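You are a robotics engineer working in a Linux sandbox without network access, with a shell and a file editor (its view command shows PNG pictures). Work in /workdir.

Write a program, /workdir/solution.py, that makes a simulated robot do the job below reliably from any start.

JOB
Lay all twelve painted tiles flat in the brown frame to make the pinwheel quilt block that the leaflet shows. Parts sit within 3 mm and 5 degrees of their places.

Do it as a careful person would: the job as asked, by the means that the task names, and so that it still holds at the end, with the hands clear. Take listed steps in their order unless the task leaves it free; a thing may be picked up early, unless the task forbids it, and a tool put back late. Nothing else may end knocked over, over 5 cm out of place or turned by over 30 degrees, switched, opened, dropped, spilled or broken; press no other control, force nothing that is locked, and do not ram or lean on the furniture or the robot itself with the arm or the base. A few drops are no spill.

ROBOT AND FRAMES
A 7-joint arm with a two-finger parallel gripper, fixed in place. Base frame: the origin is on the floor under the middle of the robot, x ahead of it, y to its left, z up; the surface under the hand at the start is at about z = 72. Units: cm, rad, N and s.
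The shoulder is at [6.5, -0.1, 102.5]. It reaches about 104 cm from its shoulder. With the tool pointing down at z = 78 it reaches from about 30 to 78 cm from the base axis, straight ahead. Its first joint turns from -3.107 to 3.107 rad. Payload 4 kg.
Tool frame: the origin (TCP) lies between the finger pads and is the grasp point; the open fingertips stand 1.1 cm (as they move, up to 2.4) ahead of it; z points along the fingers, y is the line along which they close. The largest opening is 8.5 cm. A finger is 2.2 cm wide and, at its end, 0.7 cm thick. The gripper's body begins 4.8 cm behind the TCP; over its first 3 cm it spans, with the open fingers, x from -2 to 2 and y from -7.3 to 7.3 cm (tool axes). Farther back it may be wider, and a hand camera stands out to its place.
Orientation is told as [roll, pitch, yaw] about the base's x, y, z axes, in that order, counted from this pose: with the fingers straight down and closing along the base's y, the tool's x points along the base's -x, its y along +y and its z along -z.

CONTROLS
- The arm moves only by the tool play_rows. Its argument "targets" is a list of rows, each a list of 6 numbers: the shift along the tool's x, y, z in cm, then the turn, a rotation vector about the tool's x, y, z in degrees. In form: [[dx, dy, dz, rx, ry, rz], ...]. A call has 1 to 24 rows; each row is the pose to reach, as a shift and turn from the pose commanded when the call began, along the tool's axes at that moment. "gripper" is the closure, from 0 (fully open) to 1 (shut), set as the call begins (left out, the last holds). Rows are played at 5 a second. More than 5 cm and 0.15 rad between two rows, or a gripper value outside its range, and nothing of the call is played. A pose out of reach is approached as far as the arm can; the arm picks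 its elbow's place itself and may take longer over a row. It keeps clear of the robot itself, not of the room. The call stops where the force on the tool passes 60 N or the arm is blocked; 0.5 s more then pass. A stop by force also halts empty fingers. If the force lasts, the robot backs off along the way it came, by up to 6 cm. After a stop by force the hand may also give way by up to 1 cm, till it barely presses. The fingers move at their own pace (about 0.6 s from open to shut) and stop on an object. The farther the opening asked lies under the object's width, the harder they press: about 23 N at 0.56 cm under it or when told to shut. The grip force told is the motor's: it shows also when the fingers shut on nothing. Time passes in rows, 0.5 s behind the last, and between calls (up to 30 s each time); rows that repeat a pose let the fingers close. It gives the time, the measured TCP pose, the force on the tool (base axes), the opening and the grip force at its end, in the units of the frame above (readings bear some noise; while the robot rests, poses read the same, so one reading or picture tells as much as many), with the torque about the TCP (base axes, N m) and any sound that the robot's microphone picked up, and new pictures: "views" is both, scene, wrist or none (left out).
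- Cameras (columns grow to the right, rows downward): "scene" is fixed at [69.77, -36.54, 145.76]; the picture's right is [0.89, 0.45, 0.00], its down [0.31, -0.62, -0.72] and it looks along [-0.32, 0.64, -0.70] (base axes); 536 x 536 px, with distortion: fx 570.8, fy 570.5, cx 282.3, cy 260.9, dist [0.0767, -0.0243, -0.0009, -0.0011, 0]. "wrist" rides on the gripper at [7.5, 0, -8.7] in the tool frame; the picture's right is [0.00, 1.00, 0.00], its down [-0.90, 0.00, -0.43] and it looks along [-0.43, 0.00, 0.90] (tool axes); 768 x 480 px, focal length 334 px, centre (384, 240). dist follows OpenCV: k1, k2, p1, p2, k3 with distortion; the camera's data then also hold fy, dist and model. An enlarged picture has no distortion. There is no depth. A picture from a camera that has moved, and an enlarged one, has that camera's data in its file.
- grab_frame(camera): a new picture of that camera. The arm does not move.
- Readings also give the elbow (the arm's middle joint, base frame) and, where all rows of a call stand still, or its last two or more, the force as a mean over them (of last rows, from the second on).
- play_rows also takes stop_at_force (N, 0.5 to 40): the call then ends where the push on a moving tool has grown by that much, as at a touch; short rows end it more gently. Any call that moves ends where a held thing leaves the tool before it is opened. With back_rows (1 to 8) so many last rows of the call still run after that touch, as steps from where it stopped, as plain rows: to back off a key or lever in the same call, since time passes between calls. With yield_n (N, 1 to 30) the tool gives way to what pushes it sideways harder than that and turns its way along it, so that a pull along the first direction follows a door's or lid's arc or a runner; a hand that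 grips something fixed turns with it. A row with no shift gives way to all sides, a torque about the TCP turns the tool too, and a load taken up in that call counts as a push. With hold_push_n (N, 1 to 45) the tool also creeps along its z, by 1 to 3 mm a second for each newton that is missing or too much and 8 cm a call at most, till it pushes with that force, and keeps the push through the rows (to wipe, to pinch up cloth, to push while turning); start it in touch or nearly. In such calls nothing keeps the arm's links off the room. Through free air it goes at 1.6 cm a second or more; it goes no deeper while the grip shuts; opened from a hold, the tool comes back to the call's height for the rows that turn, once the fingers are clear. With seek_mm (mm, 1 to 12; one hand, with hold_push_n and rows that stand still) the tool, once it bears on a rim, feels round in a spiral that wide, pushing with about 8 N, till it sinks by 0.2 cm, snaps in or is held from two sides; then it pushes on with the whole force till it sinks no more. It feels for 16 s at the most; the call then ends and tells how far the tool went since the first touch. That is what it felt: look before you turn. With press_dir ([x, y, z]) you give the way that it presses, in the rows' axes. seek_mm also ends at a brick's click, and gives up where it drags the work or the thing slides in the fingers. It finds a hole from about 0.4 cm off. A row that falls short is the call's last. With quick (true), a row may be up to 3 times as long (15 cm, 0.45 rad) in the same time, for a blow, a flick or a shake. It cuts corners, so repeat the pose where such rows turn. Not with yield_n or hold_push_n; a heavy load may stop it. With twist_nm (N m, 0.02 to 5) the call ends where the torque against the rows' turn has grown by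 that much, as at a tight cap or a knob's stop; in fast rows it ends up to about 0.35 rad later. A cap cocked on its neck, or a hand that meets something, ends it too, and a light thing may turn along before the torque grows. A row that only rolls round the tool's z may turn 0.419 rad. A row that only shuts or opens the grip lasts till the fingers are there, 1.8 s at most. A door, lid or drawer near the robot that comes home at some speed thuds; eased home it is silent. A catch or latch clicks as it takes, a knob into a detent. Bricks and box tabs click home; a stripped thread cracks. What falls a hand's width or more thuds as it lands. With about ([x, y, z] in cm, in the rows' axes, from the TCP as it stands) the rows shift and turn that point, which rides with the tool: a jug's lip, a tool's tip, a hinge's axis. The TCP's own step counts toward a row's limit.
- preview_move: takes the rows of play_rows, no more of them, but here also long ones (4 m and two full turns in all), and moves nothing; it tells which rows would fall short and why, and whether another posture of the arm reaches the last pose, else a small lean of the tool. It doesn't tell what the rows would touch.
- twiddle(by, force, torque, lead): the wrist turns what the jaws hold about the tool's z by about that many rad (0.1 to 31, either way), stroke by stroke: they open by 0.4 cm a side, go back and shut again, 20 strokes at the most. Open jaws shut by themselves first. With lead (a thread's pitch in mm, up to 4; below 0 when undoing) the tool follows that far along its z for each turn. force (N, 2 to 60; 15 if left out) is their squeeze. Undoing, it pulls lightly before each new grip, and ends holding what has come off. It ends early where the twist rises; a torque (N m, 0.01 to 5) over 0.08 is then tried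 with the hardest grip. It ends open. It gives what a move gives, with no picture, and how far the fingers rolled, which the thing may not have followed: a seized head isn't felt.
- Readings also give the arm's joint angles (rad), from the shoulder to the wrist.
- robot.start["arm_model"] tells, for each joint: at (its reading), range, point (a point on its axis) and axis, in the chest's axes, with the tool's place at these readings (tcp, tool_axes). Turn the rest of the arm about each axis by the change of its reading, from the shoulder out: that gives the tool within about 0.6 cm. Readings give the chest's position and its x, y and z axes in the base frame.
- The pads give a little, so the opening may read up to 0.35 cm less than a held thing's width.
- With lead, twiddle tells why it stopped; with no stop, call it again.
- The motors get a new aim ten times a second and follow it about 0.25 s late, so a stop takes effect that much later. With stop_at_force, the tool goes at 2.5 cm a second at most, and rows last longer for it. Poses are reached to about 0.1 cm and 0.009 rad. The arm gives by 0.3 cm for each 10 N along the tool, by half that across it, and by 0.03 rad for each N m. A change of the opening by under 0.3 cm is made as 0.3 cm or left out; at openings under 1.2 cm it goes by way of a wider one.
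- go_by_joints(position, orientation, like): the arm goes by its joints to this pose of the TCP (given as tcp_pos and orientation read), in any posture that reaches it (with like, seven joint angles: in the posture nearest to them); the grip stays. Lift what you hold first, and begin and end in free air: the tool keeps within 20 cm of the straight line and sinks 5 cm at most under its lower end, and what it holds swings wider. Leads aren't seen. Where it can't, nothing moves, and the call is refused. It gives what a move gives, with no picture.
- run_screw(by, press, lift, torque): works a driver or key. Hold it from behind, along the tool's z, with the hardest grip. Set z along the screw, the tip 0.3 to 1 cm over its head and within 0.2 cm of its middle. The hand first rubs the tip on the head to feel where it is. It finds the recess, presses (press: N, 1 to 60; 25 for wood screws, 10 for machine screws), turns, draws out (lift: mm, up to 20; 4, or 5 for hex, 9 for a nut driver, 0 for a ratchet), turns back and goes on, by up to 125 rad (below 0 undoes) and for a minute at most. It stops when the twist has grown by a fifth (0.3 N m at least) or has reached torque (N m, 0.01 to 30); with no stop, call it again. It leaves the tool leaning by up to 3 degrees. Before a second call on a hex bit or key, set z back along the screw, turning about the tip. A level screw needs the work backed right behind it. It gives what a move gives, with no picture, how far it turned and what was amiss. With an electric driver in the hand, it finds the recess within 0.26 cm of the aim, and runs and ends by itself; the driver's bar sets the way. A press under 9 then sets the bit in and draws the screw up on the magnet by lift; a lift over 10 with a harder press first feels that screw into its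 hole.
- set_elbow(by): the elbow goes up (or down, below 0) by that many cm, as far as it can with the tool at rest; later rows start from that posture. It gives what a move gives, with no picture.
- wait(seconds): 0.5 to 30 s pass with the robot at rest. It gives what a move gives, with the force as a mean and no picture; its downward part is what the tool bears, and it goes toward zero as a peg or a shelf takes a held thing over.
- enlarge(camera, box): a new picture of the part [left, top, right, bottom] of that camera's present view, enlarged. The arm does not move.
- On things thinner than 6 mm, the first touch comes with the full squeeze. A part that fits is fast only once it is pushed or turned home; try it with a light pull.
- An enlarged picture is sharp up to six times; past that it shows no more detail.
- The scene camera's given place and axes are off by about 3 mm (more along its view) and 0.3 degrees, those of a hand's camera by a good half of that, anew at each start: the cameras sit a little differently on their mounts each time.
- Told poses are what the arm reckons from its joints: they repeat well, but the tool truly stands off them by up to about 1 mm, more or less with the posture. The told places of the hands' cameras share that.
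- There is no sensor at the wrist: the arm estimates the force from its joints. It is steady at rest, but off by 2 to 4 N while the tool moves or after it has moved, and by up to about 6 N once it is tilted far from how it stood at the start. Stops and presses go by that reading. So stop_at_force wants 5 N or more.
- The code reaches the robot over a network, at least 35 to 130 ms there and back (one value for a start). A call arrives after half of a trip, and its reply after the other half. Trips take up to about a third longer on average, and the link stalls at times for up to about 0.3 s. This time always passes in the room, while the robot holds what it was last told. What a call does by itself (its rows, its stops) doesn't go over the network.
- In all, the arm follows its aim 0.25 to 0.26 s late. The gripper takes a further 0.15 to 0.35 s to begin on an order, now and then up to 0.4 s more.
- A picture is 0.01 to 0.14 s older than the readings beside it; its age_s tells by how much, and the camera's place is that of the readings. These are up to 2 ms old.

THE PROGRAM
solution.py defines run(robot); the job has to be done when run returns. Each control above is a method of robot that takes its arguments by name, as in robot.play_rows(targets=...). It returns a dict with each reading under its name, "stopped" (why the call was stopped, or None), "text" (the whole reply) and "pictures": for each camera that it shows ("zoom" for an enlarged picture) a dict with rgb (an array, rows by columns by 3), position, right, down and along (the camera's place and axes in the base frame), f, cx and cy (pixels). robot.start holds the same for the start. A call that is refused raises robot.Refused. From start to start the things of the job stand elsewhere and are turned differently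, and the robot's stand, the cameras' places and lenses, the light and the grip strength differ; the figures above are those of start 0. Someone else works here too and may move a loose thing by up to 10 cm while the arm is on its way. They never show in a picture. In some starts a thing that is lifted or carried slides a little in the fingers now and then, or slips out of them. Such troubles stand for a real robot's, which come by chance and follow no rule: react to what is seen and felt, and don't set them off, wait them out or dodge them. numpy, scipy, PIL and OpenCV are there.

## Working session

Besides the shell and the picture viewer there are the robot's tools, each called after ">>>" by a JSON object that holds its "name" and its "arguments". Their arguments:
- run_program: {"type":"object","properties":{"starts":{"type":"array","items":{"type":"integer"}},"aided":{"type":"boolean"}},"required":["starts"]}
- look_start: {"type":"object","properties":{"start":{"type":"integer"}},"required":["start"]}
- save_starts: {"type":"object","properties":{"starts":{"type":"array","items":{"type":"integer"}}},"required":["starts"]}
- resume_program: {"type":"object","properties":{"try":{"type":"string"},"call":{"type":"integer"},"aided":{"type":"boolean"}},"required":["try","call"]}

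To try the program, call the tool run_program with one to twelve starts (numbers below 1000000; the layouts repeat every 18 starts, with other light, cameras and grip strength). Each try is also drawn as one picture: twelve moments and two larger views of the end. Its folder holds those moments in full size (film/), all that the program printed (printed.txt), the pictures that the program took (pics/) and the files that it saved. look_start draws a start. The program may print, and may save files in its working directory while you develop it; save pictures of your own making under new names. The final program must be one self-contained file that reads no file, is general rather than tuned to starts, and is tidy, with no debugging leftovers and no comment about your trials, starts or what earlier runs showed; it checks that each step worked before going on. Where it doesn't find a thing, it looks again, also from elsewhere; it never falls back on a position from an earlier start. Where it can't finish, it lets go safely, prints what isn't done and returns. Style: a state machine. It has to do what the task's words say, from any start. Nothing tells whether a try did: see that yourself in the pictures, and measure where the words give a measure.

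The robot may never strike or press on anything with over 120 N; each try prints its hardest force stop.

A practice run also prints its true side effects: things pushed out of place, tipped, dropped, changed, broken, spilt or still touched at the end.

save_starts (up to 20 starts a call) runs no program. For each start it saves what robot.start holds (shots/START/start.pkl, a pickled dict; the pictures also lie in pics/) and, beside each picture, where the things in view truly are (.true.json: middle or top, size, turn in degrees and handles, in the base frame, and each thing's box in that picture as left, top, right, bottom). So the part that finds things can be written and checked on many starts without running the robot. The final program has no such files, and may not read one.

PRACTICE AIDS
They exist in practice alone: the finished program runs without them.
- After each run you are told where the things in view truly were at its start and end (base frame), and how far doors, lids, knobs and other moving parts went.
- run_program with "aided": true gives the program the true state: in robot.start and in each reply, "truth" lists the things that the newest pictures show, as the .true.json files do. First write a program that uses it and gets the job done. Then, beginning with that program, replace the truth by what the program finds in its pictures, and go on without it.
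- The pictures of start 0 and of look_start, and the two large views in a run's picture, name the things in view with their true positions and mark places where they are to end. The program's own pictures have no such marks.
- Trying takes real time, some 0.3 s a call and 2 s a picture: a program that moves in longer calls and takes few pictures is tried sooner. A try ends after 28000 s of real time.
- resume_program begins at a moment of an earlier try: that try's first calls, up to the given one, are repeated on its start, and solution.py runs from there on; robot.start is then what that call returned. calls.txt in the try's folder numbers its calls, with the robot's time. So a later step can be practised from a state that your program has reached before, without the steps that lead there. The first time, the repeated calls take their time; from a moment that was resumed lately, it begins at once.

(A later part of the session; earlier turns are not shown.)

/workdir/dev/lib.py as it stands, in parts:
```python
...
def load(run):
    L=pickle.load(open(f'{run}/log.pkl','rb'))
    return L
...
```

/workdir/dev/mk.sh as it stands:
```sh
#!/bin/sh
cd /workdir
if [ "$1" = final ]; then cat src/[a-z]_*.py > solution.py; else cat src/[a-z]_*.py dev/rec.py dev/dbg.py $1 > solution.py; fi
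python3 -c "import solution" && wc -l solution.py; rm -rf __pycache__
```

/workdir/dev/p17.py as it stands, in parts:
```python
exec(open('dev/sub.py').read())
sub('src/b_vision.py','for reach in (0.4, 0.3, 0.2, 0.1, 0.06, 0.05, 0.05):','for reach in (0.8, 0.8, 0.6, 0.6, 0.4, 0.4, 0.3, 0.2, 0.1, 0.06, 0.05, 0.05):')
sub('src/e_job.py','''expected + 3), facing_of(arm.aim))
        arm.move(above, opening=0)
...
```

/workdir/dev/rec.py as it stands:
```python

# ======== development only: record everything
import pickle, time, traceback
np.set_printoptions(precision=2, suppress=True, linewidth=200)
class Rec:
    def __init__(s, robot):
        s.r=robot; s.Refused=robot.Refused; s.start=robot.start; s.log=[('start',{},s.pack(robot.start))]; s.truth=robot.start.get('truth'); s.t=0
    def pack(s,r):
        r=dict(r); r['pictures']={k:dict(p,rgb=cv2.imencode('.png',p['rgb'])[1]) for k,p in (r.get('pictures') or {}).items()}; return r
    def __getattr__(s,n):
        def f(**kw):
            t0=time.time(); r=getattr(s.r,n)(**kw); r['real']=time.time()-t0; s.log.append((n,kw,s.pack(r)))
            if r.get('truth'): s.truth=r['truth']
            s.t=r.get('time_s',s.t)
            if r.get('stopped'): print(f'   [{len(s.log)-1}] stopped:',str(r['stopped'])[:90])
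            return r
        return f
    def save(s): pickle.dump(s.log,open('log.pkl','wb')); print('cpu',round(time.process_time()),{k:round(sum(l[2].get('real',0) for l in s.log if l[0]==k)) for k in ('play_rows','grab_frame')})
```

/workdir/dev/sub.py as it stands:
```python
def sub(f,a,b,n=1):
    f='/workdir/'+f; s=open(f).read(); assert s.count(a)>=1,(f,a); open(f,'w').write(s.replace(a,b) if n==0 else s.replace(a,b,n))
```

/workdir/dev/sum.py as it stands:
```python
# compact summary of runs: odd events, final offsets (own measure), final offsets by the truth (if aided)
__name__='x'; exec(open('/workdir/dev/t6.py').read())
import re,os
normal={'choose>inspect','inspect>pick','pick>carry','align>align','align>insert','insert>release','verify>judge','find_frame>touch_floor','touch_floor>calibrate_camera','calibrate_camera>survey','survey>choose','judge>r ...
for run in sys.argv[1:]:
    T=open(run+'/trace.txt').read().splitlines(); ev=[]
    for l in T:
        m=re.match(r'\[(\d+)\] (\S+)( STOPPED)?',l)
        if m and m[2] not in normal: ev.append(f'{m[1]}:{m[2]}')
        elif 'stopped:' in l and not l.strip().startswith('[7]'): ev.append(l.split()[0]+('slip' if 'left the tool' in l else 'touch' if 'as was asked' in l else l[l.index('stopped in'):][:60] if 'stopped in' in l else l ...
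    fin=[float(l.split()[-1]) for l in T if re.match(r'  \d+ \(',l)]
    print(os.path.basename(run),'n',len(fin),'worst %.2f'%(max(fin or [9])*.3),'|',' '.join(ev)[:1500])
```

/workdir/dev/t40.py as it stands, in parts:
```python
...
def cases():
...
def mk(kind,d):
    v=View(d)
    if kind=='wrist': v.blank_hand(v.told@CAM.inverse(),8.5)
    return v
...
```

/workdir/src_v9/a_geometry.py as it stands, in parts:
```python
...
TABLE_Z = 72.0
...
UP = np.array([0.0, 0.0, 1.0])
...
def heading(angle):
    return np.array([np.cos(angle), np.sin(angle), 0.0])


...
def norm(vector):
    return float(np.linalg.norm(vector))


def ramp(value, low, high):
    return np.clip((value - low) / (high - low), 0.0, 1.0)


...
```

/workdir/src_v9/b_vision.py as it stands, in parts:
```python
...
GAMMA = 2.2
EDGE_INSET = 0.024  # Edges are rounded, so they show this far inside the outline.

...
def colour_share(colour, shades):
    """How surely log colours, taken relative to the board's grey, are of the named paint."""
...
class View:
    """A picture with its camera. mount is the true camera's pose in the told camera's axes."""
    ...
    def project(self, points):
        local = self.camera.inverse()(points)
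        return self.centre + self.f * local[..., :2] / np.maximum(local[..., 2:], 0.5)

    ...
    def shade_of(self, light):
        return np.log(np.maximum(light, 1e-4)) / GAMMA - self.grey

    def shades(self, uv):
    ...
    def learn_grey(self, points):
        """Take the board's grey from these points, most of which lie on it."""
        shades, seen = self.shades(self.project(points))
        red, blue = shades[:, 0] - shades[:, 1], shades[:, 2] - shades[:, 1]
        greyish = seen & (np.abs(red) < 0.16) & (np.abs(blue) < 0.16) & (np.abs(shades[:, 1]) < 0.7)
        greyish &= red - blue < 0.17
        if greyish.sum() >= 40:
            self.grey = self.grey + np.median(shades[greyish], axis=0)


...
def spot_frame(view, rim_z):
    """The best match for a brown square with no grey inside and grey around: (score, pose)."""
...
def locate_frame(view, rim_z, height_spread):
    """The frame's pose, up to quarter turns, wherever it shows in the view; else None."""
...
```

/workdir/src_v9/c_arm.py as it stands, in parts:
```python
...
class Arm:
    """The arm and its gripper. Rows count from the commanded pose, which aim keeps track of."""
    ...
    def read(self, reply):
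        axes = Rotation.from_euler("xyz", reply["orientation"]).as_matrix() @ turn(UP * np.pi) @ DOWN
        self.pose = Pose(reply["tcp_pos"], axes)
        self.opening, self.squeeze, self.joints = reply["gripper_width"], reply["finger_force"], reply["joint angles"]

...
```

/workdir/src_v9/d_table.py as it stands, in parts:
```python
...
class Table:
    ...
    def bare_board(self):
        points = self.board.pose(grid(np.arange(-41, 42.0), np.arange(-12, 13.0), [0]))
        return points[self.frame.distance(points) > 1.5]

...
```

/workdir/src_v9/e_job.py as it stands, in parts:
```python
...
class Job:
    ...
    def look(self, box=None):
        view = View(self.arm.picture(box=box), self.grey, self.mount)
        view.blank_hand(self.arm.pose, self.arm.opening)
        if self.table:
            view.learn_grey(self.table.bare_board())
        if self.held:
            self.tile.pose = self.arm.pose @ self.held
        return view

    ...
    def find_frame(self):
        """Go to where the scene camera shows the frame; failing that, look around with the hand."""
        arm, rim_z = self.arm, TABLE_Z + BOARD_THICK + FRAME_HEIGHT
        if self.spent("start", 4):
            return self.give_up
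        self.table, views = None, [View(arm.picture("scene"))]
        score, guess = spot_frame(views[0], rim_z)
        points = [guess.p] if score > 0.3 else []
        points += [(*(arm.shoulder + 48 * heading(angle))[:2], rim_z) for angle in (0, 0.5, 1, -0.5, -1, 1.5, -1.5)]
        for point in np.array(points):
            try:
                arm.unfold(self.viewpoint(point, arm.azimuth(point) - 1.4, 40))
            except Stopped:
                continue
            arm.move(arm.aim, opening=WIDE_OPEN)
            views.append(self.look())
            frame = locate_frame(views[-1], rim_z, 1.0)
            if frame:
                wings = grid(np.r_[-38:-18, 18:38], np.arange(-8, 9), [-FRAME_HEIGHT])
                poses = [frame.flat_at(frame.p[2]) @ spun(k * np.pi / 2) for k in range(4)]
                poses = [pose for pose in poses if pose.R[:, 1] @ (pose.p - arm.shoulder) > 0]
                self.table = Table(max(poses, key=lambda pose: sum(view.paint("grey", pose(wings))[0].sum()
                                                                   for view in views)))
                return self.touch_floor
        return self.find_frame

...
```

```bash
cd /workdir && cat > dev/p18.py <<'E'
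exec(open('dev/sub.py').read())
sub('src/b_vision.py','''EDGE_INSET = 0.024''','''WORKSPACE = np.array([radius * heading(angle) + UP * TABLE_Z
                      for radius, angle in product(range(30, 76), np.arange(-1.5, 2.0, 0.02))])
EDGE_INSET = 0.024''')
sub('src/b_vision.py','''        return np.log(np.maximum(light, 1e-4)) / GAMMA - self.grey
''','''        """Log colours relative to the grey. Burnt-out green and red are made up as they are on cream and wood."""
        levels = np.log(np.maximum(light, 1e-4)) / GAMMA
        burnt = ramp(levels, -0.03, 0.0)
        red, green, blue = np.moveaxis(levels - self.grey, -1, 0)
        green = green + burnt[..., 1] * np.maximum(blue + 0.16 - green, 0)
        red = red + burnt[..., 0] * np.maximum(green + np.minimum(0.6 * (green - blue), 0.2) - red, 0)
        return np.stack([red, green, blue], -1)
''')
sub('src/b_vision.py','''        """Take the board's grey from these points, most of which lie on it."""
        shades, seen = self.shades(self.project(points))
        red, blue = shades[:, 0] - shades[:, 1], shades[:, 2] - shades[:, 1]
        greyish = seen & (np.abs(red) < 0.16) & (np.abs(blue) < 0.16) & (np.abs(shades[:, 1]) < 0.7)
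        greyish &= red - blue < 0.17
        if greyish.sum() >= 40:
            self.grey = self.grey + np.median(shades[greyish], axis=0)
''','''        """Take the board's grey from these points; most of the greyish ones lie on it."""
        for _ in range(2):
            shades, seen = self.shades(self.project(points))
            red, blue = shades[:, 0] - shades[:, 1], shades[:, 2] - shades[:, 1]
            greyish = seen & (np.abs(red) < 0.16) & (np.abs(blue) < 0.16) & (np.abs(shades[:, 1]) < 0.7)
            greyish &= red - blue < 0.17
            if greyish.sum() >= 40:
                self.grey = self.grey + np.median(shades[greyish], axis=0)
''')
sub('src/e_job.py','''        if self.table:
            view.learn_grey(self.table.bare_board())
''','''        view.learn_grey(self.table.bare_board() if self.table else WORKSPACE)
''')
sub('src/e_job.py','''        score, guess = spot_frame(views[0], rim_z)
''','''        views[0].learn_grey(WORKSPACE)
        score, guess = spot_frame(views[0], rim_z)
''')
sub('src/e_job.py','''                                                                   for view in views)))
''','''                                                                   for view in views)))
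                self.grey = views[-1].grey
''')
E
python3 dev/p18.py; cat > dev/t41.py <<'E'
exec(open('/workdir/dev/t40.py').read())
r=np.random.default_rng(1); R={}
for kind,n,d,F in cases():
    for k in range(2):
        if kind=='scene' and k and n%3: continue
        g=np.exp(r.normal()*.17+r.normal(size=3)*.03) if k else np.ones(3)
        v=mk(kind,dict(d,rgb=np.clip(d['rgb']*g,0,255).astype(np.uint8))); v.learn_grey(WORKSPACE)
        s,p=spot_frame(v,74.1); e=norm(p.p-F.p) if p else 99
        if kind=='wrist':
            p=locate_frame(v,74.1,1.); e=norm(p.p-F.p) if p else 99
        R.setdefault((kind,k),[]).append((n,s,e,v.grey[1]))
for k,a in R.items():
    a=np.array(a); print(k,len(a),'score',np.percentile(a[:,1],[0,5,50]).round(2),'err',np.percentile(a[:,2],[50,95,100]).round(2),a[a[:,1].argsort()[:3]].round(2).tolist())
E
time python3 dev/t41.py; python3 - <<'E'
exec(open('/workdir/dev/lib.py').read())
D=pickle.load(open('/workdir/dev/cols.pkl','rb'))
class V: shade_of=View.shade_of
for r,d in D.items():
    o=[]
    for k,a in d.items():
        v=V(); v.grey=a[:,3:]; s=v.shade_of(a[:,:3]); o.append(f"{k}: "+' '.join(f"{c[:2]}{colour_share(c,s).mean():.2f}" for c in {'cream':['cream'],'table':['cream','wood','paper'],'floor':['cream','wood'],'yellow':['yellow'],'brown':['brown']}[k]))
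    print(r[5:],' | '.join(o))
E
```

```text
('scene', 0) 156 score [0.81 0.87 0.92] err [0.73 1.57 2.28] [[14.0, 0.81, 1.35, -0.84], [31.0, 0.81, 0.58, -0.92], [1037.0, 0.84, 1.56, -0.89]]
('scene', 1) 52 score [0.84 0.87 0.92] err [0.91 1.78 2.01] [[24.0, 0.84, 1.56, -0.94], [1077.0, 0.86, 1.86, -0.8], [1032.0, 0.86, 1.14, -0.82]]
('wrist', 0) 49 score [0.83 0.85 0.92] err [0.28 0.48 0.77] [[55.0, 0.83, 0.28, -0.84], [6.0, 0.83, 0.15, -0.5], [47.0, 0.85, 0.3, -0.91]]
('wrist', 1) 49 score [0.75 0.85 0.92] err [0.28 0.48 0.77] [[6.0, 0.75, 0.15, -0.37], [55.0, 0.83, 0.28, -0.93], [47.0, 0.85, 0.3, -1.2]]
034_start6 cream: cr1.00 | table: cr0.19 wo0.95 pa0.08 | floor: cr0.03 wo0.99 | yellow: ye1.00 | brown: br1.00
045_start1109 cream: cr0.99 | table: cr0.06 wo0.99 pa0.01 | floor: cr0.00 wo1.00 | yellow: ye1.00 | brown: br1.00
037_start9 cream: cr1.00 | table: cr0.01 wo0.99 pa0.00 | floor: cr0.00 wo1.00 | yellow: ye1.00 | brown: br1.00
037_start11 cream: cr1.00 | table: cr0.03 wo1.00 pa0.00 | floor: cr0.00 wo1.00 | yellow: ye1.00 | brown: br1.00
045_start1078 cream: cr1.00 | table: cr0.06 wo0.99 pa0.00 | floor: cr0.00 wo1.00 | yellow: ye1.00 | brown: br1.00
045_start50 cream: cr0.97 | table: cr0.03 wo0.99 pa0.01 | floor: cr0.00 wo1.00 | yellow: ye1.00 | brown: br1.00
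034_start8 cream: cr1.00 | table: cr0.02 wo1.00 pa0.00 | floor: cr0.00 wo1.00 | yellow: ye1.00 | brown: br1.00
045_start1042 cream: cr1.00 | table: cr0.04 wo0.96 pa0.04 | floor: cr0.00 wo1.00 | yellow: ye0.98 | brown: br1.00
045_start28 cream: cr1.00 | table: cr0.00 wo0.99 pa0.00 | floor: cr0.00 wo1.00 | yellow: ye1.00 | brown: br1.00
real	6m6.859s
user	6m5.895s
sys	0m2.154s
```

```bash
cd /workdir && cp -r src src_v10 && dev/mk.sh
```

```text
1856 solution.py
```

>>> {"name": "run_program", "arguments": {"starts": [1042,28,1109,6,1026,1001], "aided": true}}

```text
start 1042: the program ran to its end; ended at 426 s after 311 calls; force stops 0; side effects: none; picture: runs/046_start1042/film.png
truly, at the start (base frame, cm): border strip middle [20.6, 58.2, 73.3], turned 94.0 degrees; red triangle tile middle [36.5, 62.2, 73.3], turned 84.0 degrees; cream triangle tile middle [49.2, 21.8, 73.3], turned 45.0 degrees; border strip middle [66.3, 14.4, 73.3], turned 43.0 degrees; yellow triangle tile middle [65.6, 26.8, 73.3], turned 50.0 degrees; cream triangle tile middle [13.0, 47.1, 73.3], turned -168.0 degrees; border strip middle [71.1, 11.0, 73.3], turned 46.0 degrees; red triangle tile middle [55.0, 31.3, 73.3], turned 108.0 degrees; cream triangle tile middle [29.5, 50.7, 73.3], turned 15.0 degrees; border strip middle [6.0, 61.0, 73.3], turned -133.0 degrees; yellow triangle tile middle [27.6, 68.6, 73.3], turned -146.0 degrees; cream triangle tile middle [51.8, 12.5, 73.3], turned 150.0 degrees; quilt project board middle [41.7, 39.6, 72.3], turned -45.0 degrees; block frame middle [43.1, 41.0, 73.3], turned -45.0 degrees
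truly, at the end (base frame, cm): border strip middle [37.1, 36.8, 74.1], turned 135.0 degrees; red triangle tile middle [38.8, 41.1, 74.1], turned -135.0 degrees; cream triangle tile middle [43.0, 45.3, 74.1], turned -45.0 degrees; border strip middle [47.5, 35.1, 74.1], turned 45.0 degrees; yellow triangle tile middle [43.2, 45.4, 74.1], turned 136.0 degrees; cream triangle tile middle [43.2, 36.8, 74.1], turned 135.0 degrees; border strip middle [38.9, 47.1, 74.1], turned 45.0 degrees; red triangle tile middle [47.5, 40.9, 74.1], turned 45.0 degrees; cream triangle tile middle [38.8, 41.0, 74.1], turned 45.0 degrees; border strip middle [49.2, 45.3, 74.1], turned -45.0 degrees; yellow triangle tile middle [43.1, 36.7, 74.1], turned -45.0 degrees; cream triangle tile middle [47.4, 41.1, 74.1], turned -135.0 degrees; block frame middle [43.1, 41.0, 73.3], turned -45.0 degrees; quilt project board middle [41.7, 39.6, 72.3], turned -45.0 degrees; quilt block leaflet middle [60.8, 61.2, 85.3], turned -48.0 degrees
cpu 44 {'play_rows': 376, 'grab_frame': 93}
All twelve tiles lie in their places.

start 28: the program ran to its end; ended at 461 s after 326 calls; force stops 0; side effects: none; picture: runs/046_start28/film.png
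truly, at the start (base frame, cm): border strip middle [12.2, 67.0, 73.3], turned 46.0 degrees; red triangle tile middle [30.1, 66.1, 73.3], turned 131.0 degrees; cream triangle tile middle [33.7, 25.1, 73.1], turned -139.0 degrees; border strip middle [62.7, 17.9, 73.3], turned 43.0 degrees; yellow triangle tile middle [62.1, 30.4, 73.3], turned 50.0 degrees; cream triangle tile middle [15.4, 57.0, 73.3], turned -125.0 degrees; border strip middle [68.1, 9.6, 73.2], turned 74.0 degrees; red triangle tile middle [56.3, 36.8, 73.3], turned -15.0 degrees; cream triangle tile middle [22.0, 40.4, 73.3], turned -121.0 degrees; border strip middle [6.6, 69.9, 73.3], turned 58.0 degrees; yellow triangle tile middle [24.9, 74.7, 73.3], turned 157.0 degrees; cream triangle tile middle [52.3, 20.1, 73.3], turned -32.0 degrees; block frame middle [39.6, 44.6, 73.3], turned -45.0 degrees; quilt project board middle [38.2, 43.1, 72.3], turned -45.0 degrees
truly, at the end (base frame, cm): border strip middle [45.6, 48.8, 74.1], turned 135.0 degrees; red triangle tile middle [43.9, 44.4, 74.1], turned 45.0 degrees; cream triangle tile middle [39.6, 40.3, 74.1], turned 135.0 degrees; border strip middle [35.4, 50.6, 74.1], turned 45.0 degrees; yellow triangle tile middle [39.7, 48.8, 74.1], turned 135.0 degrees; cream triangle tile middle [39.5, 48.9, 74.1], turned -45.0 degrees; border strip middle [43.9, 38.6, 74.1], turned 45.0 degrees; red triangle tile middle [35.3, 44.7, 74.1], turned -134.0 degrees; cream triangle tile middle [35.3, 44.5, 74.1], turned 46.0 degrees; border strip middle [33.6, 40.3, 74.1], turned 135.0 degrees; yellow triangle tile middle [39.5, 40.3, 74.1], turned -44.0 degrees; cream triangle tile middle [43.9, 44.6, 74.1], turned -135.0 degrees; block frame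 middle [39.6, 44.6, 73.3], turned -45.0 degrees; quilt project board middle [38.2, 43.1, 72.3], turned -45.0 degrees; quilt block leaflet middle [55.4, 67.4, 85.3], turned -44.0 degrees
cpu 42 {'play_rows': 407, 'grab_frame': 93}
All twelve tiles lie in their places.

start 1109: the program ran to its end; ended at 538 s after 376 calls; force stops 0; side effects: none; picture: runs/046_start1109/film.png
truly, at the start (base frame, cm): border strip middle [46.0, 33.7, 73.3], turned 1.0 degrees; red triangle tile middle [56.1, 14.7, 73.3], turned -80.0 degrees; cream triangle tile middle [46.5, -17.6, 73.3], turned 160.0 degrees; border strip middle [47.0, -36.7, 73.3], turned -2.0 degrees; yellow triangle tile middle [53.6, -29.9, 73.3], turned -61.0 degrees; cream triangle tile middle [58.1, 40.7, 73.3], turned -85.0 degrees; border strip middle [40.6, -43.1, 73.3], turned -166.0 degrees; red triangle tile middle [57.9, -42.9, 73.3], turned 92.0 degrees; cream triangle tile middle [33.2, 10.4, 73.4], turned -16.0 degrees; border strip middle [40.7, 39.4, 73.3], turned -4.0 degrees; yellow triangle tile middle [37.6, 24.1, 73.3], turned 174.0 degrees; cream triangle tile middle [32.5, -31.5, 73.3], turned -156.0 degrees; block frame middle [49.5, -1.5, 73.3], turned -90.0 degrees; quilt project board middle [47.5, -1.5, 72.3], turned -90.0 degrees
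truly, at the end (base frame, cm): border strip middle [56.8, -2.8, 74.1], turned -90.0 degrees; red triangle tile middle [46.6, 1.6, 74.1], turned 180.0 degrees; cream triangle tile middle [52.6, -4.5, 74.1], turned -180.0 degrees; border strip middle [42.2, -0.2, 74.1], turned -90.0 degrees; yellow triangle tile middle [52.6, 1.4, 74.1], turned 91.0 degrees; cream triangle tile middle [52.5, 1.6, 74.1], turned -90.0 degrees; border strip middle [48.2, -8.8, 74.1], turned 0.0 degrees; red triangle tile middle [52.4, -4.6, 74.1], turned -1.0 degrees; cream triangle tile middle [46.5, -4.5, 74.1], turned 90.0 degrees; border strip middle [50.8, 5.8, 74.1], turned 0.0 degrees; yellow triangle tile middle [46.4, -4.4, 74.1], turned -90.0 degrees; cream triangle tile middle [46.5, 1.5, 74.1], turned 0.0 degrees; block frame middle [49.5, -1.5, 73.3], turned -90.0 degrees; quilt project board middle [47.5, -1.5, 72.3], turned -90.0 degrees; quilt block leaflet middle [77.1, 4.2, 85.3], turned -92.0 degrees
cpu 65 {'play_rows': 462, 'grab_frame': 103}
All twelve tiles lie in their places.

start 6: the program ran to its end; ended at 475 s after 343 calls; force stops 0; side effects: none; picture: runs/046_start6/film.png
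truly, at the start (base frame, cm): border strip middle [37.4, 38.2, 73.3], turned -86.0 degrees; red triangle tile middle [58.4, 18.7, 73.3], turned 12.0 degrees; cream triangle tile middle [36.8, -18.7, 73.3], turned -69.0 degrees; border strip middle [47.0, -36.7, 73.3], turned -2.0 degrees; yellow triangle tile middle [55.4, -27.5, 73.3], turned 5.0 degrees; cream triangle tile middle [31.3, 27.0, 73.1], turned 90.0 degrees; border strip middle [48.9, -46.3, 73.1], turned -3.0 degrees; red triangle tile middle [53.5, -17.6, 73.3], turned -180.0 degrees; cream triangle tile middle [33.6, -0.1, 73.5], turned -78.0 degrees; border strip middle [46.9, 24.9, 73.3], turned 95.0 degrees; yellow triangle tile middle [56.5, 31.6, 73.3], turned 160.0 degrees; cream triangle tile middle [41.6, -29.8, 73.3], turned -150.0 degrees; block frame middle [49.5, -1.5, 73.3], turned -90.0 degrees; quilt project board middle [47.5, -1.5, 72.3], turned -90.0 degrees; quilt block leaflet middle [76.0, -3.9, 85.3], turned -89.0 degrees
truly, at the end (base frame, cm): border strip middle [42.2, -0.3, 74.1], turned 90.0 degrees; red triangle tile middle [52.5, -4.6, 74.1], turned -1.0 degrees; cream triangle tile middle [52.6, -4.5, 74.1], turned 180.0 degrees; border strip middle [50.8, 5.7, 74.1], turned 0.0 degrees; yellow triangle tile middle [52.6, 1.4, 74.1], turned 90.0 degrees; cream triangle tile middle [46.4, 1.5, 74.1], turned 1.0 degrees; border strip middle [48.2, -8.8, 74.1], turned 180.0 degrees; red triangle tile middle [46.6, 1.6, 74.1], turned -180.0 degrees; cream triangle tile middle [46.5, -4.6, 74.1], turned 90.0 degrees; border strip middle [56.8, -2.8, 74.1], turned 90.0 degrees; yellow triangle tile middle [46.4, -4.4, 74.1], turned -90.0 degrees; cream triangle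 tile middle [52.6, 1.6, 74.1], turned -89.0 degrees; block frame middle [49.5, -1.5, 73.3], turned -90.0 degrees; quilt project board middle [47.5, -1.5, 72.3], turned -90.0 degrees; quilt block leaflet middle [76.0, -3.9, 85.3], turned -89.0 degrees
cpu 60 {'play_rows': 397, 'grab_frame': 100}
All twelve tiles lie in their places.

start 1026: the program ran to its end; ended at 407 s after 304 calls; force stops 0; side effects: none; picture: runs/046_start1026/film.png
truly, at the start (base frame, cm): border strip middle [8.7, 63.4, 73.3], turned 46.0 degrees; red triangle tile middle [29.3, 57.2, 73.3], turned -35.0 degrees; cream triangle tile middle [38.6, 11.3, 72.9], turned 158.0 degrees; border strip middle [59.2, 14.4, 73.3], turned 43.0 degrees; yellow triangle tile middle [58.6, 26.8, 73.3], turned 50.0 degrees; cream triangle tile middle [11.9, 53.4, 73.3], turned -125.0 degrees; border strip middle [59.1, 2.8, 73.3], turned -162.0 degrees; red triangle tile middle [53.7, 34.1, 73.3], turned 69.0 degrees; cream triangle tile middle [17.5, 46.1, 73.3], turned -122.0 degrees; border strip middle [1.2, 65.4, 73.3], turned 38.0 degrees; yellow triangle tile middle [19.1, 63.4, 73.3], turned 145.0 degrees; cream triangle tile middle [42.2, 24.6, 73.3], turned -136.0 degrees; block frame middle [36.1, 41.0, 73.3], turned -45.0 degrees; quilt project board middle [34.6, 39.6, 72.3], turned -45.0 degrees; quilt block leaflet middle [58.3, 57.3, 85.3], turned -39.0 degrees
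truly, at the end (base frame, cm): border strip middle [30.0, 36.8, 74.1], turned 135.0 degrees; red triangle tile middle [40.3, 40.9, 74.1], turned 45.0 degrees; cream triangle tile middle [36.1, 36.7, 74.1], turned 135.0 degrees; border strip middle [31.8, 47.1, 74.1], turned 45.0 degrees; yellow triangle tile middle [36.0, 36.8, 74.1], turned -45.0 degrees; cream triangle tile middle [40.3, 41.0, 74.1], turned -135.0 degrees; border strip middle [40.3, 35.0, 74.1], turned -135.0 degrees; red triangle tile middle [31.8, 41.2, 74.1], turned -135.0 degrees; cream triangle tile middle [36.0, 45.3, 74.1], turned -45.0 degrees; border strip middle [42.1, 45.3, 74.1], turned 135.0 degrees; yellow triangle tile middle [36.2, 45.3, 74.1], turned 135.0 degrees; cream triangle tile middle [31.8, 40.9, 74.1], turned 45.0 degrees; block frame middle [36.1, 41.0, 73.3], turned -45.0 degrees; quilt project board middle [34.6, 39.6, 72.3], turned -45.0 degrees; quilt block leaflet middle [58.3, 57.3, 85.3], turned -39.0 degrees
cpu 43 {'play_rows': 339, 'grab_frame': 89}
All twelve tiles lie in their places.

start 1001: the program ran to its end; ended at 437 s after 316 calls; force stops 0; side effects: none; picture: runs/046_start1001/film.png
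truly, at the start (base frame, cm): border strip middle [46.0, 33.7, 73.3], turned 1.0 degrees; red triangle tile middle [56.1, 14.7, 73.3], turned -80.0 degrees; cream triangle tile middle [46.5, -17.6, 73.3], turned 160.0 degrees; border strip middle [47.0, -36.7, 73.3], turned -2.0 degrees; yellow triangle tile middle [53.6, -29.9, 73.3], turned -61.0 degrees; cream triangle tile middle [58.1, 40.7, 73.3], turned -85.0 degrees; border strip middle [40.6, -43.1, 73.3], turned -166.0 degrees; red triangle tile middle [57.9, -42.9, 73.3], turned 92.0 degrees; cream triangle tile middle [33.2, 10.4, 73.4], turned -16.0 degrees; border strip middle [40.7, 39.4, 73.3], turned -4.0 degrees; yellow triangle tile middle [37.6, 24.1, 73.3], turned 174.0 degrees; cream triangle tile middle [32.5, -31.5, 73.3], turned -156.0 degrees; block frame middle [49.5, -1.5, 73.3], turned -90.0 degrees; quilt project board middle [47.5, -1.5, 72.3], turned -90.0 degrees
truly, at the end (base frame, cm): border strip middle [56.8, -2.8, 74.1], turned -90.0 degrees; red triangle tile middle [46.6, 1.6, 74.1], turned -180.0 degrees; cream triangle tile middle [52.5, 1.6, 74.1], turned -89.0 degrees; border strip middle [48.2, -8.8, 74.1], turned 0.0 degrees; yellow triangle tile middle [52.6, 1.4, 74.1], turned 90.0 degrees; cream triangle tile middle [46.4, 1.5, 74.1], turned 0.0 degrees; border strip middle [50.7, 5.7, 74.1], turned 0.0 degrees; red triangle tile middle [52.5, -4.6, 74.1], turned 0.0 degrees; cream triangle tile middle [46.4, -4.6, 74.1], turned 89.0 degrees; border strip middle [42.2, -0.3, 74.1], turned -90.0 degrees; yellow triangle tile middle [46.4, -4.4, 74.1], turned -89.0 degrees; cream triangle tile middle [52.6, -4.5, 74.1], turned -179.0 degrees; block frame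 middle [49.5, -1.5, 73.3], turned -90.0 degrees; quilt project board middle [47.5, -1.5, 72.3], turned -90.0 degrees; quilt block leaflet middle [77.1, 4.2, 85.3], turned -92.0 degrees
cpu 46 {'play_rows': 379, 'grab_frame': 91}
All twelve tiles lie in their places.
```

```bash
cd /workdir; python3 dev/sum.py runs/046_* | cut -c1-330; python3 - <<'E'
import re,glob,numpy as np
# grip force and lowest fit shares per run
for r in sorted(glob.glob('/workdir/runs/04[56]_*')+glob.glob('/workdir/runs/03[47]_*')):
    t=open(r+'/trace.txt').read(); f=[float(x) for x in re.findall(r'pick>carry w \S+ f (\S+)',t)]
    if f: print(r[14:],round(np.median(f)),end='; ')
E
```

```text
046_start1001 n 12 worst 0.17 | 288:pick>choose
046_start1026 n 12 worst 0.13 | 
046_start1042 n 12 worst 0.12 | [37]slip 37:carry 38:recover>verify [99]slip 96:pick 100:recover>choose
046_start1109 n 12 worst 0.13 | [245]slip 242:pick 246:recover>choose [258]slip 258:carry 259:recover>verify 275:carry>set_aside 275:set_aside>verify 342:align>set_aside [347]touch 343:set_aside>verify
046_start28 n 12 worst 0.12 | 199:carry>set_aside 199:set_aside>verify
046_start6 n 12 worst 0.14 | [226]touch 225:pick>choose 230:inspect>choose 310:carry>set_aside 310:set_aside>verify
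034_start0 22; 034_start3 19; 034_start5 20; 034_start6 25; 034_start7 26; 034_start8 18; 037_start1 18; 037_start10 26; 037_start11 19; 037_start2 31; 037_start4 34; 037_start9 37; 045_start1012 28; 045_start1064 19; 045_start1074 24; 045_start1078 22; 045_start1093 20; 045_start1109 33; 045_start1110 22; 045_start50 31; 046_start1001 35; 046_start1026 23; 046_start1042 20; 046_start1109 33; 046_start28 17; 046_start6 25; 
```

```bash
cd /workdir && python3 - <<'E'
import pickle,numpy as np
A=[]
for n in list(range(36))+list(range(1000,1120)):
    d=pickle.load(open(f'shots/{n}/start.pkl','rb')); m=d['arm_model']; j=np.array(m['point'])
    A.append([n%18,*(np.r_[j[0,:2],j[1,2]]+d['chest position']),*d['tcp_pos'],d['chest axes'][0][1],d['chest axes'][2][0]])
A=np.array(A); np.set_printoptions(precision=3,suppress=True); print(A.min(0),A.max(0),sep='\n')
E
cat > dev/x_gain.py <<'E'
_pic=Arm.picture
def picture(a,camera="wrist",box=None):
    p=_pic(a,camera,box); g=1.12 if a.robot.start['pictures']['wrist']['rgb'].mean()>100 else .78
    return dict(p,rgb=np.clip(p['rgb']*(g if camera=='wrist' else 0),0,255).astype(np.uint8))
Arm.picture=picture
E
dev/mk.sh dev/x_gain.py
```

```text
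[  0.     5.98  -0.03 102.45  -1.31 -37.92  96.26  -0.     0.  ]
[ 17.     6.02   0.02 102.51  55.26  49.1  107.28   0.     0.  ]
1861 solution.py
```

>>> {"name": "run_program", "arguments": {"starts": [1109,28,1026], "aided": true}}

```text
start 1109: the program ran to its end; ended at 549 s after 358 calls; force stops 0; side effects: none; picture: runs/047_start1109/film.png
truly, at the start (base frame, cm): border strip middle [46.0, 33.7, 73.3], turned 1.0 degrees; red triangle tile middle [56.1, 14.7, 73.3], turned -80.0 degrees; cream triangle tile middle [46.5, -17.6, 73.3], turned 160.0 degrees; border strip middle [47.0, -36.7, 73.3], turned -2.0 degrees; yellow triangle tile middle [53.6, -29.9, 73.3], turned -61.0 degrees; cream triangle tile middle [58.1, 40.7, 73.3], turned -85.0 degrees; border strip middle [40.6, -43.1, 73.3], turned -166.0 degrees; red triangle tile middle [57.9, -42.9, 73.3], turned 92.0 degrees; cream triangle tile middle [33.2, 10.4, 73.4], turned -16.0 degrees; border strip middle [40.7, 39.4, 73.3], turned -4.0 degrees; yellow triangle tile middle [37.6, 24.1, 73.3], turned 174.0 degrees; cream triangle tile middle [32.5, -31.5, 73.3], turned -156.0 degrees; block frame middle [49.5, -1.5, 73.3], turned -90.0 degrees; quilt project board middle [47.5, -1.5, 72.3], turned -90.0 degrees
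truly, at the end (base frame, cm): border strip middle [56.8, -2.8, 74.1], turned -90.0 degrees; red triangle tile middle [46.6, 1.5, 74.1], turned 180.0 degrees; cream triangle tile middle [52.5, 1.6, 74.1], turned -90.0 degrees; border strip middle [48.2, -8.8, 74.1], turned 0.0 degrees; yellow triangle tile middle [52.6, 1.4, 74.1], turned 90.0 degrees; cream triangle tile middle [52.6, -4.5, 74.1], turned 180.0 degrees; border strip middle [50.8, 5.7, 74.1], turned 0.0 degrees; red triangle tile middle [52.5, -4.7, 74.1], turned 0.0 degrees; cream triangle tile middle [46.5, -4.6, 74.1], turned 90.0 degrees; border strip middle [42.2, -0.3, 74.1], turned -90.0 degrees; yellow triangle tile middle [46.3, -4.4, 74.1], turned -90.0 degrees; cream triangle tile middle [46.3, 1.5, 74.1], turned 0.0 degrees; block frame middle [49.5, -1.5, 73.3], turned -90.0 degrees; quilt project board middle [47.5, -1.5, 72.3], turned -90.0 degrees; quilt block leaflet middle [77.1, 4.2, 85.3], turned -92.0 degrees
cpu 85 {'play_rows': 469, 'grab_frame': 102}
All twelve tiles lie in their places.

start 28: the program ran to its end; ended at 469 s after 336 calls; force stops 0; side effects: none; picture: runs/047_start28/film.png
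truly, at the start (base frame, cm): border strip middle [12.2, 67.0, 73.3], turned 46.0 degrees; red triangle tile middle [30.1, 66.1, 73.3], turned 131.0 degrees; cream triangle tile middle [33.7, 25.1, 73.1], turned -139.0 degrees; border strip middle [62.7, 17.9, 73.3], turned 43.0 degrees; yellow triangle tile middle [62.1, 30.4, 73.3], turned 50.0 degrees; cream triangle tile middle [15.4, 57.0, 73.3], turned -125.0 degrees; border strip middle [68.1, 9.6, 73.2], turned 74.0 degrees; red triangle tile middle [56.3, 36.8, 73.3], turned -15.0 degrees; cream triangle tile middle [22.0, 40.4, 73.3], turned -121.0 degrees; border strip middle [6.6, 69.9, 73.3], turned 58.0 degrees; yellow triangle tile middle [24.9, 74.7, 73.3], turned 157.0 degrees; cream triangle tile middle [52.3, 20.1, 73.3], turned -32.0 degrees; block frame middle [39.6, 44.6, 73.3], turned -45.0 degrees; quilt project board middle [38.2, 43.1, 72.3], turned -45.0 degrees
truly, at the end (base frame, cm): border strip middle [45.6, 48.8, 74.1], turned 135.0 degrees; red triangle tile middle [43.9, 44.4, 74.1], turned 45.0 degrees; cream triangle tile middle [39.7, 40.3, 74.1], turned 135.0 degrees; border strip middle [35.3, 50.6, 74.1], turned 45.0 degrees; yellow triangle tile middle [39.7, 48.9, 74.1], turned 136.0 degrees; cream triangle tile middle [39.5, 48.9, 74.1], turned -45.0 degrees; border strip middle [43.9, 38.6, 74.1], turned 45.0 degrees; red triangle tile middle [35.3, 44.7, 74.1], turned -135.0 degrees; cream triangle tile middle [35.3, 44.5, 74.1], turned 45.0 degrees; border strip middle [33.6, 40.3, 74.1], turned 135.0 degrees; yellow triangle tile middle [39.5, 40.3, 74.1], turned -45.0 degrees; cream triangle tile middle [43.9, 44.7, 74.1], turned -135.0 degrees; block frame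 middle [39.6, 44.6, 73.3], turned -45.0 degrees; quilt project board middle [38.2, 43.1, 72.3], turned -45.0 degrees; quilt block leaflet middle [55.4, 67.4, 85.3], turned -44.0 degrees
cpu 46 {'play_rows': 401, 'grab_frame': 94}
All twelve tiles lie in their places.

start 1026: the program ran to its end; ended at 482 s after 339 calls; force stops 0; side effects: none; picture: runs/047_start1026/film.png
truly, at the start (base frame, cm): border strip middle [8.7, 63.4, 73.3], turned 46.0 degrees; red triangle tile middle [29.3, 57.2, 73.3], turned -35.0 degrees; cream triangle tile middle [38.6, 11.3, 72.9], turned 158.0 degrees; border strip middle [59.2, 14.4, 73.3], turned 43.0 degrees; yellow triangle tile middle [58.6, 26.8, 73.3], turned 50.0 degrees; cream triangle tile middle [11.9, 53.4, 73.3], turned -125.0 degrees; border strip middle [59.1, 2.8, 73.3], turned -162.0 degrees; red triangle tile middle [53.7, 34.1, 73.3], turned 69.0 degrees; cream triangle tile middle [17.5, 46.1, 73.3], turned -122.0 degrees; border strip middle [1.2, 65.4, 73.3], turned 38.0 degrees; yellow triangle tile middle [19.1, 63.4, 73.3], turned 145.0 degrees; cream triangle tile middle [42.2, 24.6, 73.3], turned -136.0 degrees; block frame middle [36.1, 41.0, 73.3], turned -45.0 degrees; quilt project board middle [34.6, 39.6, 72.3], turned -45.0 degrees; quilt block leaflet middle [58.3, 57.3, 85.3], turned -39.0 degrees
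truly, at the end (base frame, cm): border strip middle [30.0, 36.8, 74.1], turned 135.0 degrees; red triangle tile middle [40.3, 40.9, 74.1], turned 45.0 degrees; cream triangle tile middle [36.1, 36.7, 74.1], turned 136.0 degrees; border strip middle [31.8, 47.1, 74.1], turned 45.0 degrees; yellow triangle tile middle [35.9, 36.7, 74.1], turned -45.0 degrees; cream triangle tile middle [31.7, 41.0, 74.1], turned 45.0 degrees; border strip middle [40.4, 35.0, 74.1], turned -135.0 degrees; red triangle tile middle [31.8, 41.2, 74.1], turned -135.0 degrees; cream triangle tile middle [36.0, 45.4, 74.1], turned -45.0 degrees; border strip middle [42.1, 45.3, 74.1], turned 135.0 degrees; yellow triangle tile middle [36.2, 45.3, 74.1], turned 136.0 degrees; cream triangle tile middle [40.4, 41.1, 74.1], turned -135.0 degrees; block frame middle [36.1, 41.0, 73.3], turned -45.0 degrees; quilt project board middle [34.6, 39.6, 72.3], turned -45.0 degrees; quilt block leaflet middle [58.3, 57.3, 85.3], turned -39.0 degrees
cpu 70 {'play_rows': 415, 'grab_frame': 95}
All twelve tiles lie in their places.
```

```bash
cd /workdir && python3 dev/sum.py runs/047_* | cut -c1-260; awk 'length>120' src/*.py; dev/mk.sh final && cp solution.py dev/final_v10.py && md5sum solution.py
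```

```text
047_start1026 n 12 worst 0.14 | 144:inspect>choose 303:align>set_aside 304:set_aside>verify
047_start1109 n 12 worst 0.16 | 75:inspect>choose [93]slip 90:pick 94:recover>choose 238:inspect>choose 324:align>set_aside [329]touch 325:set_aside>verify
047_start28 n 12 worst 0.12 | [10]touch 101:inspect>choose 209:carry>set_aside 209:set_aside>verify
1724 solution.py
81c26774b48808ab26884f74e9b2e669  solution.py
```

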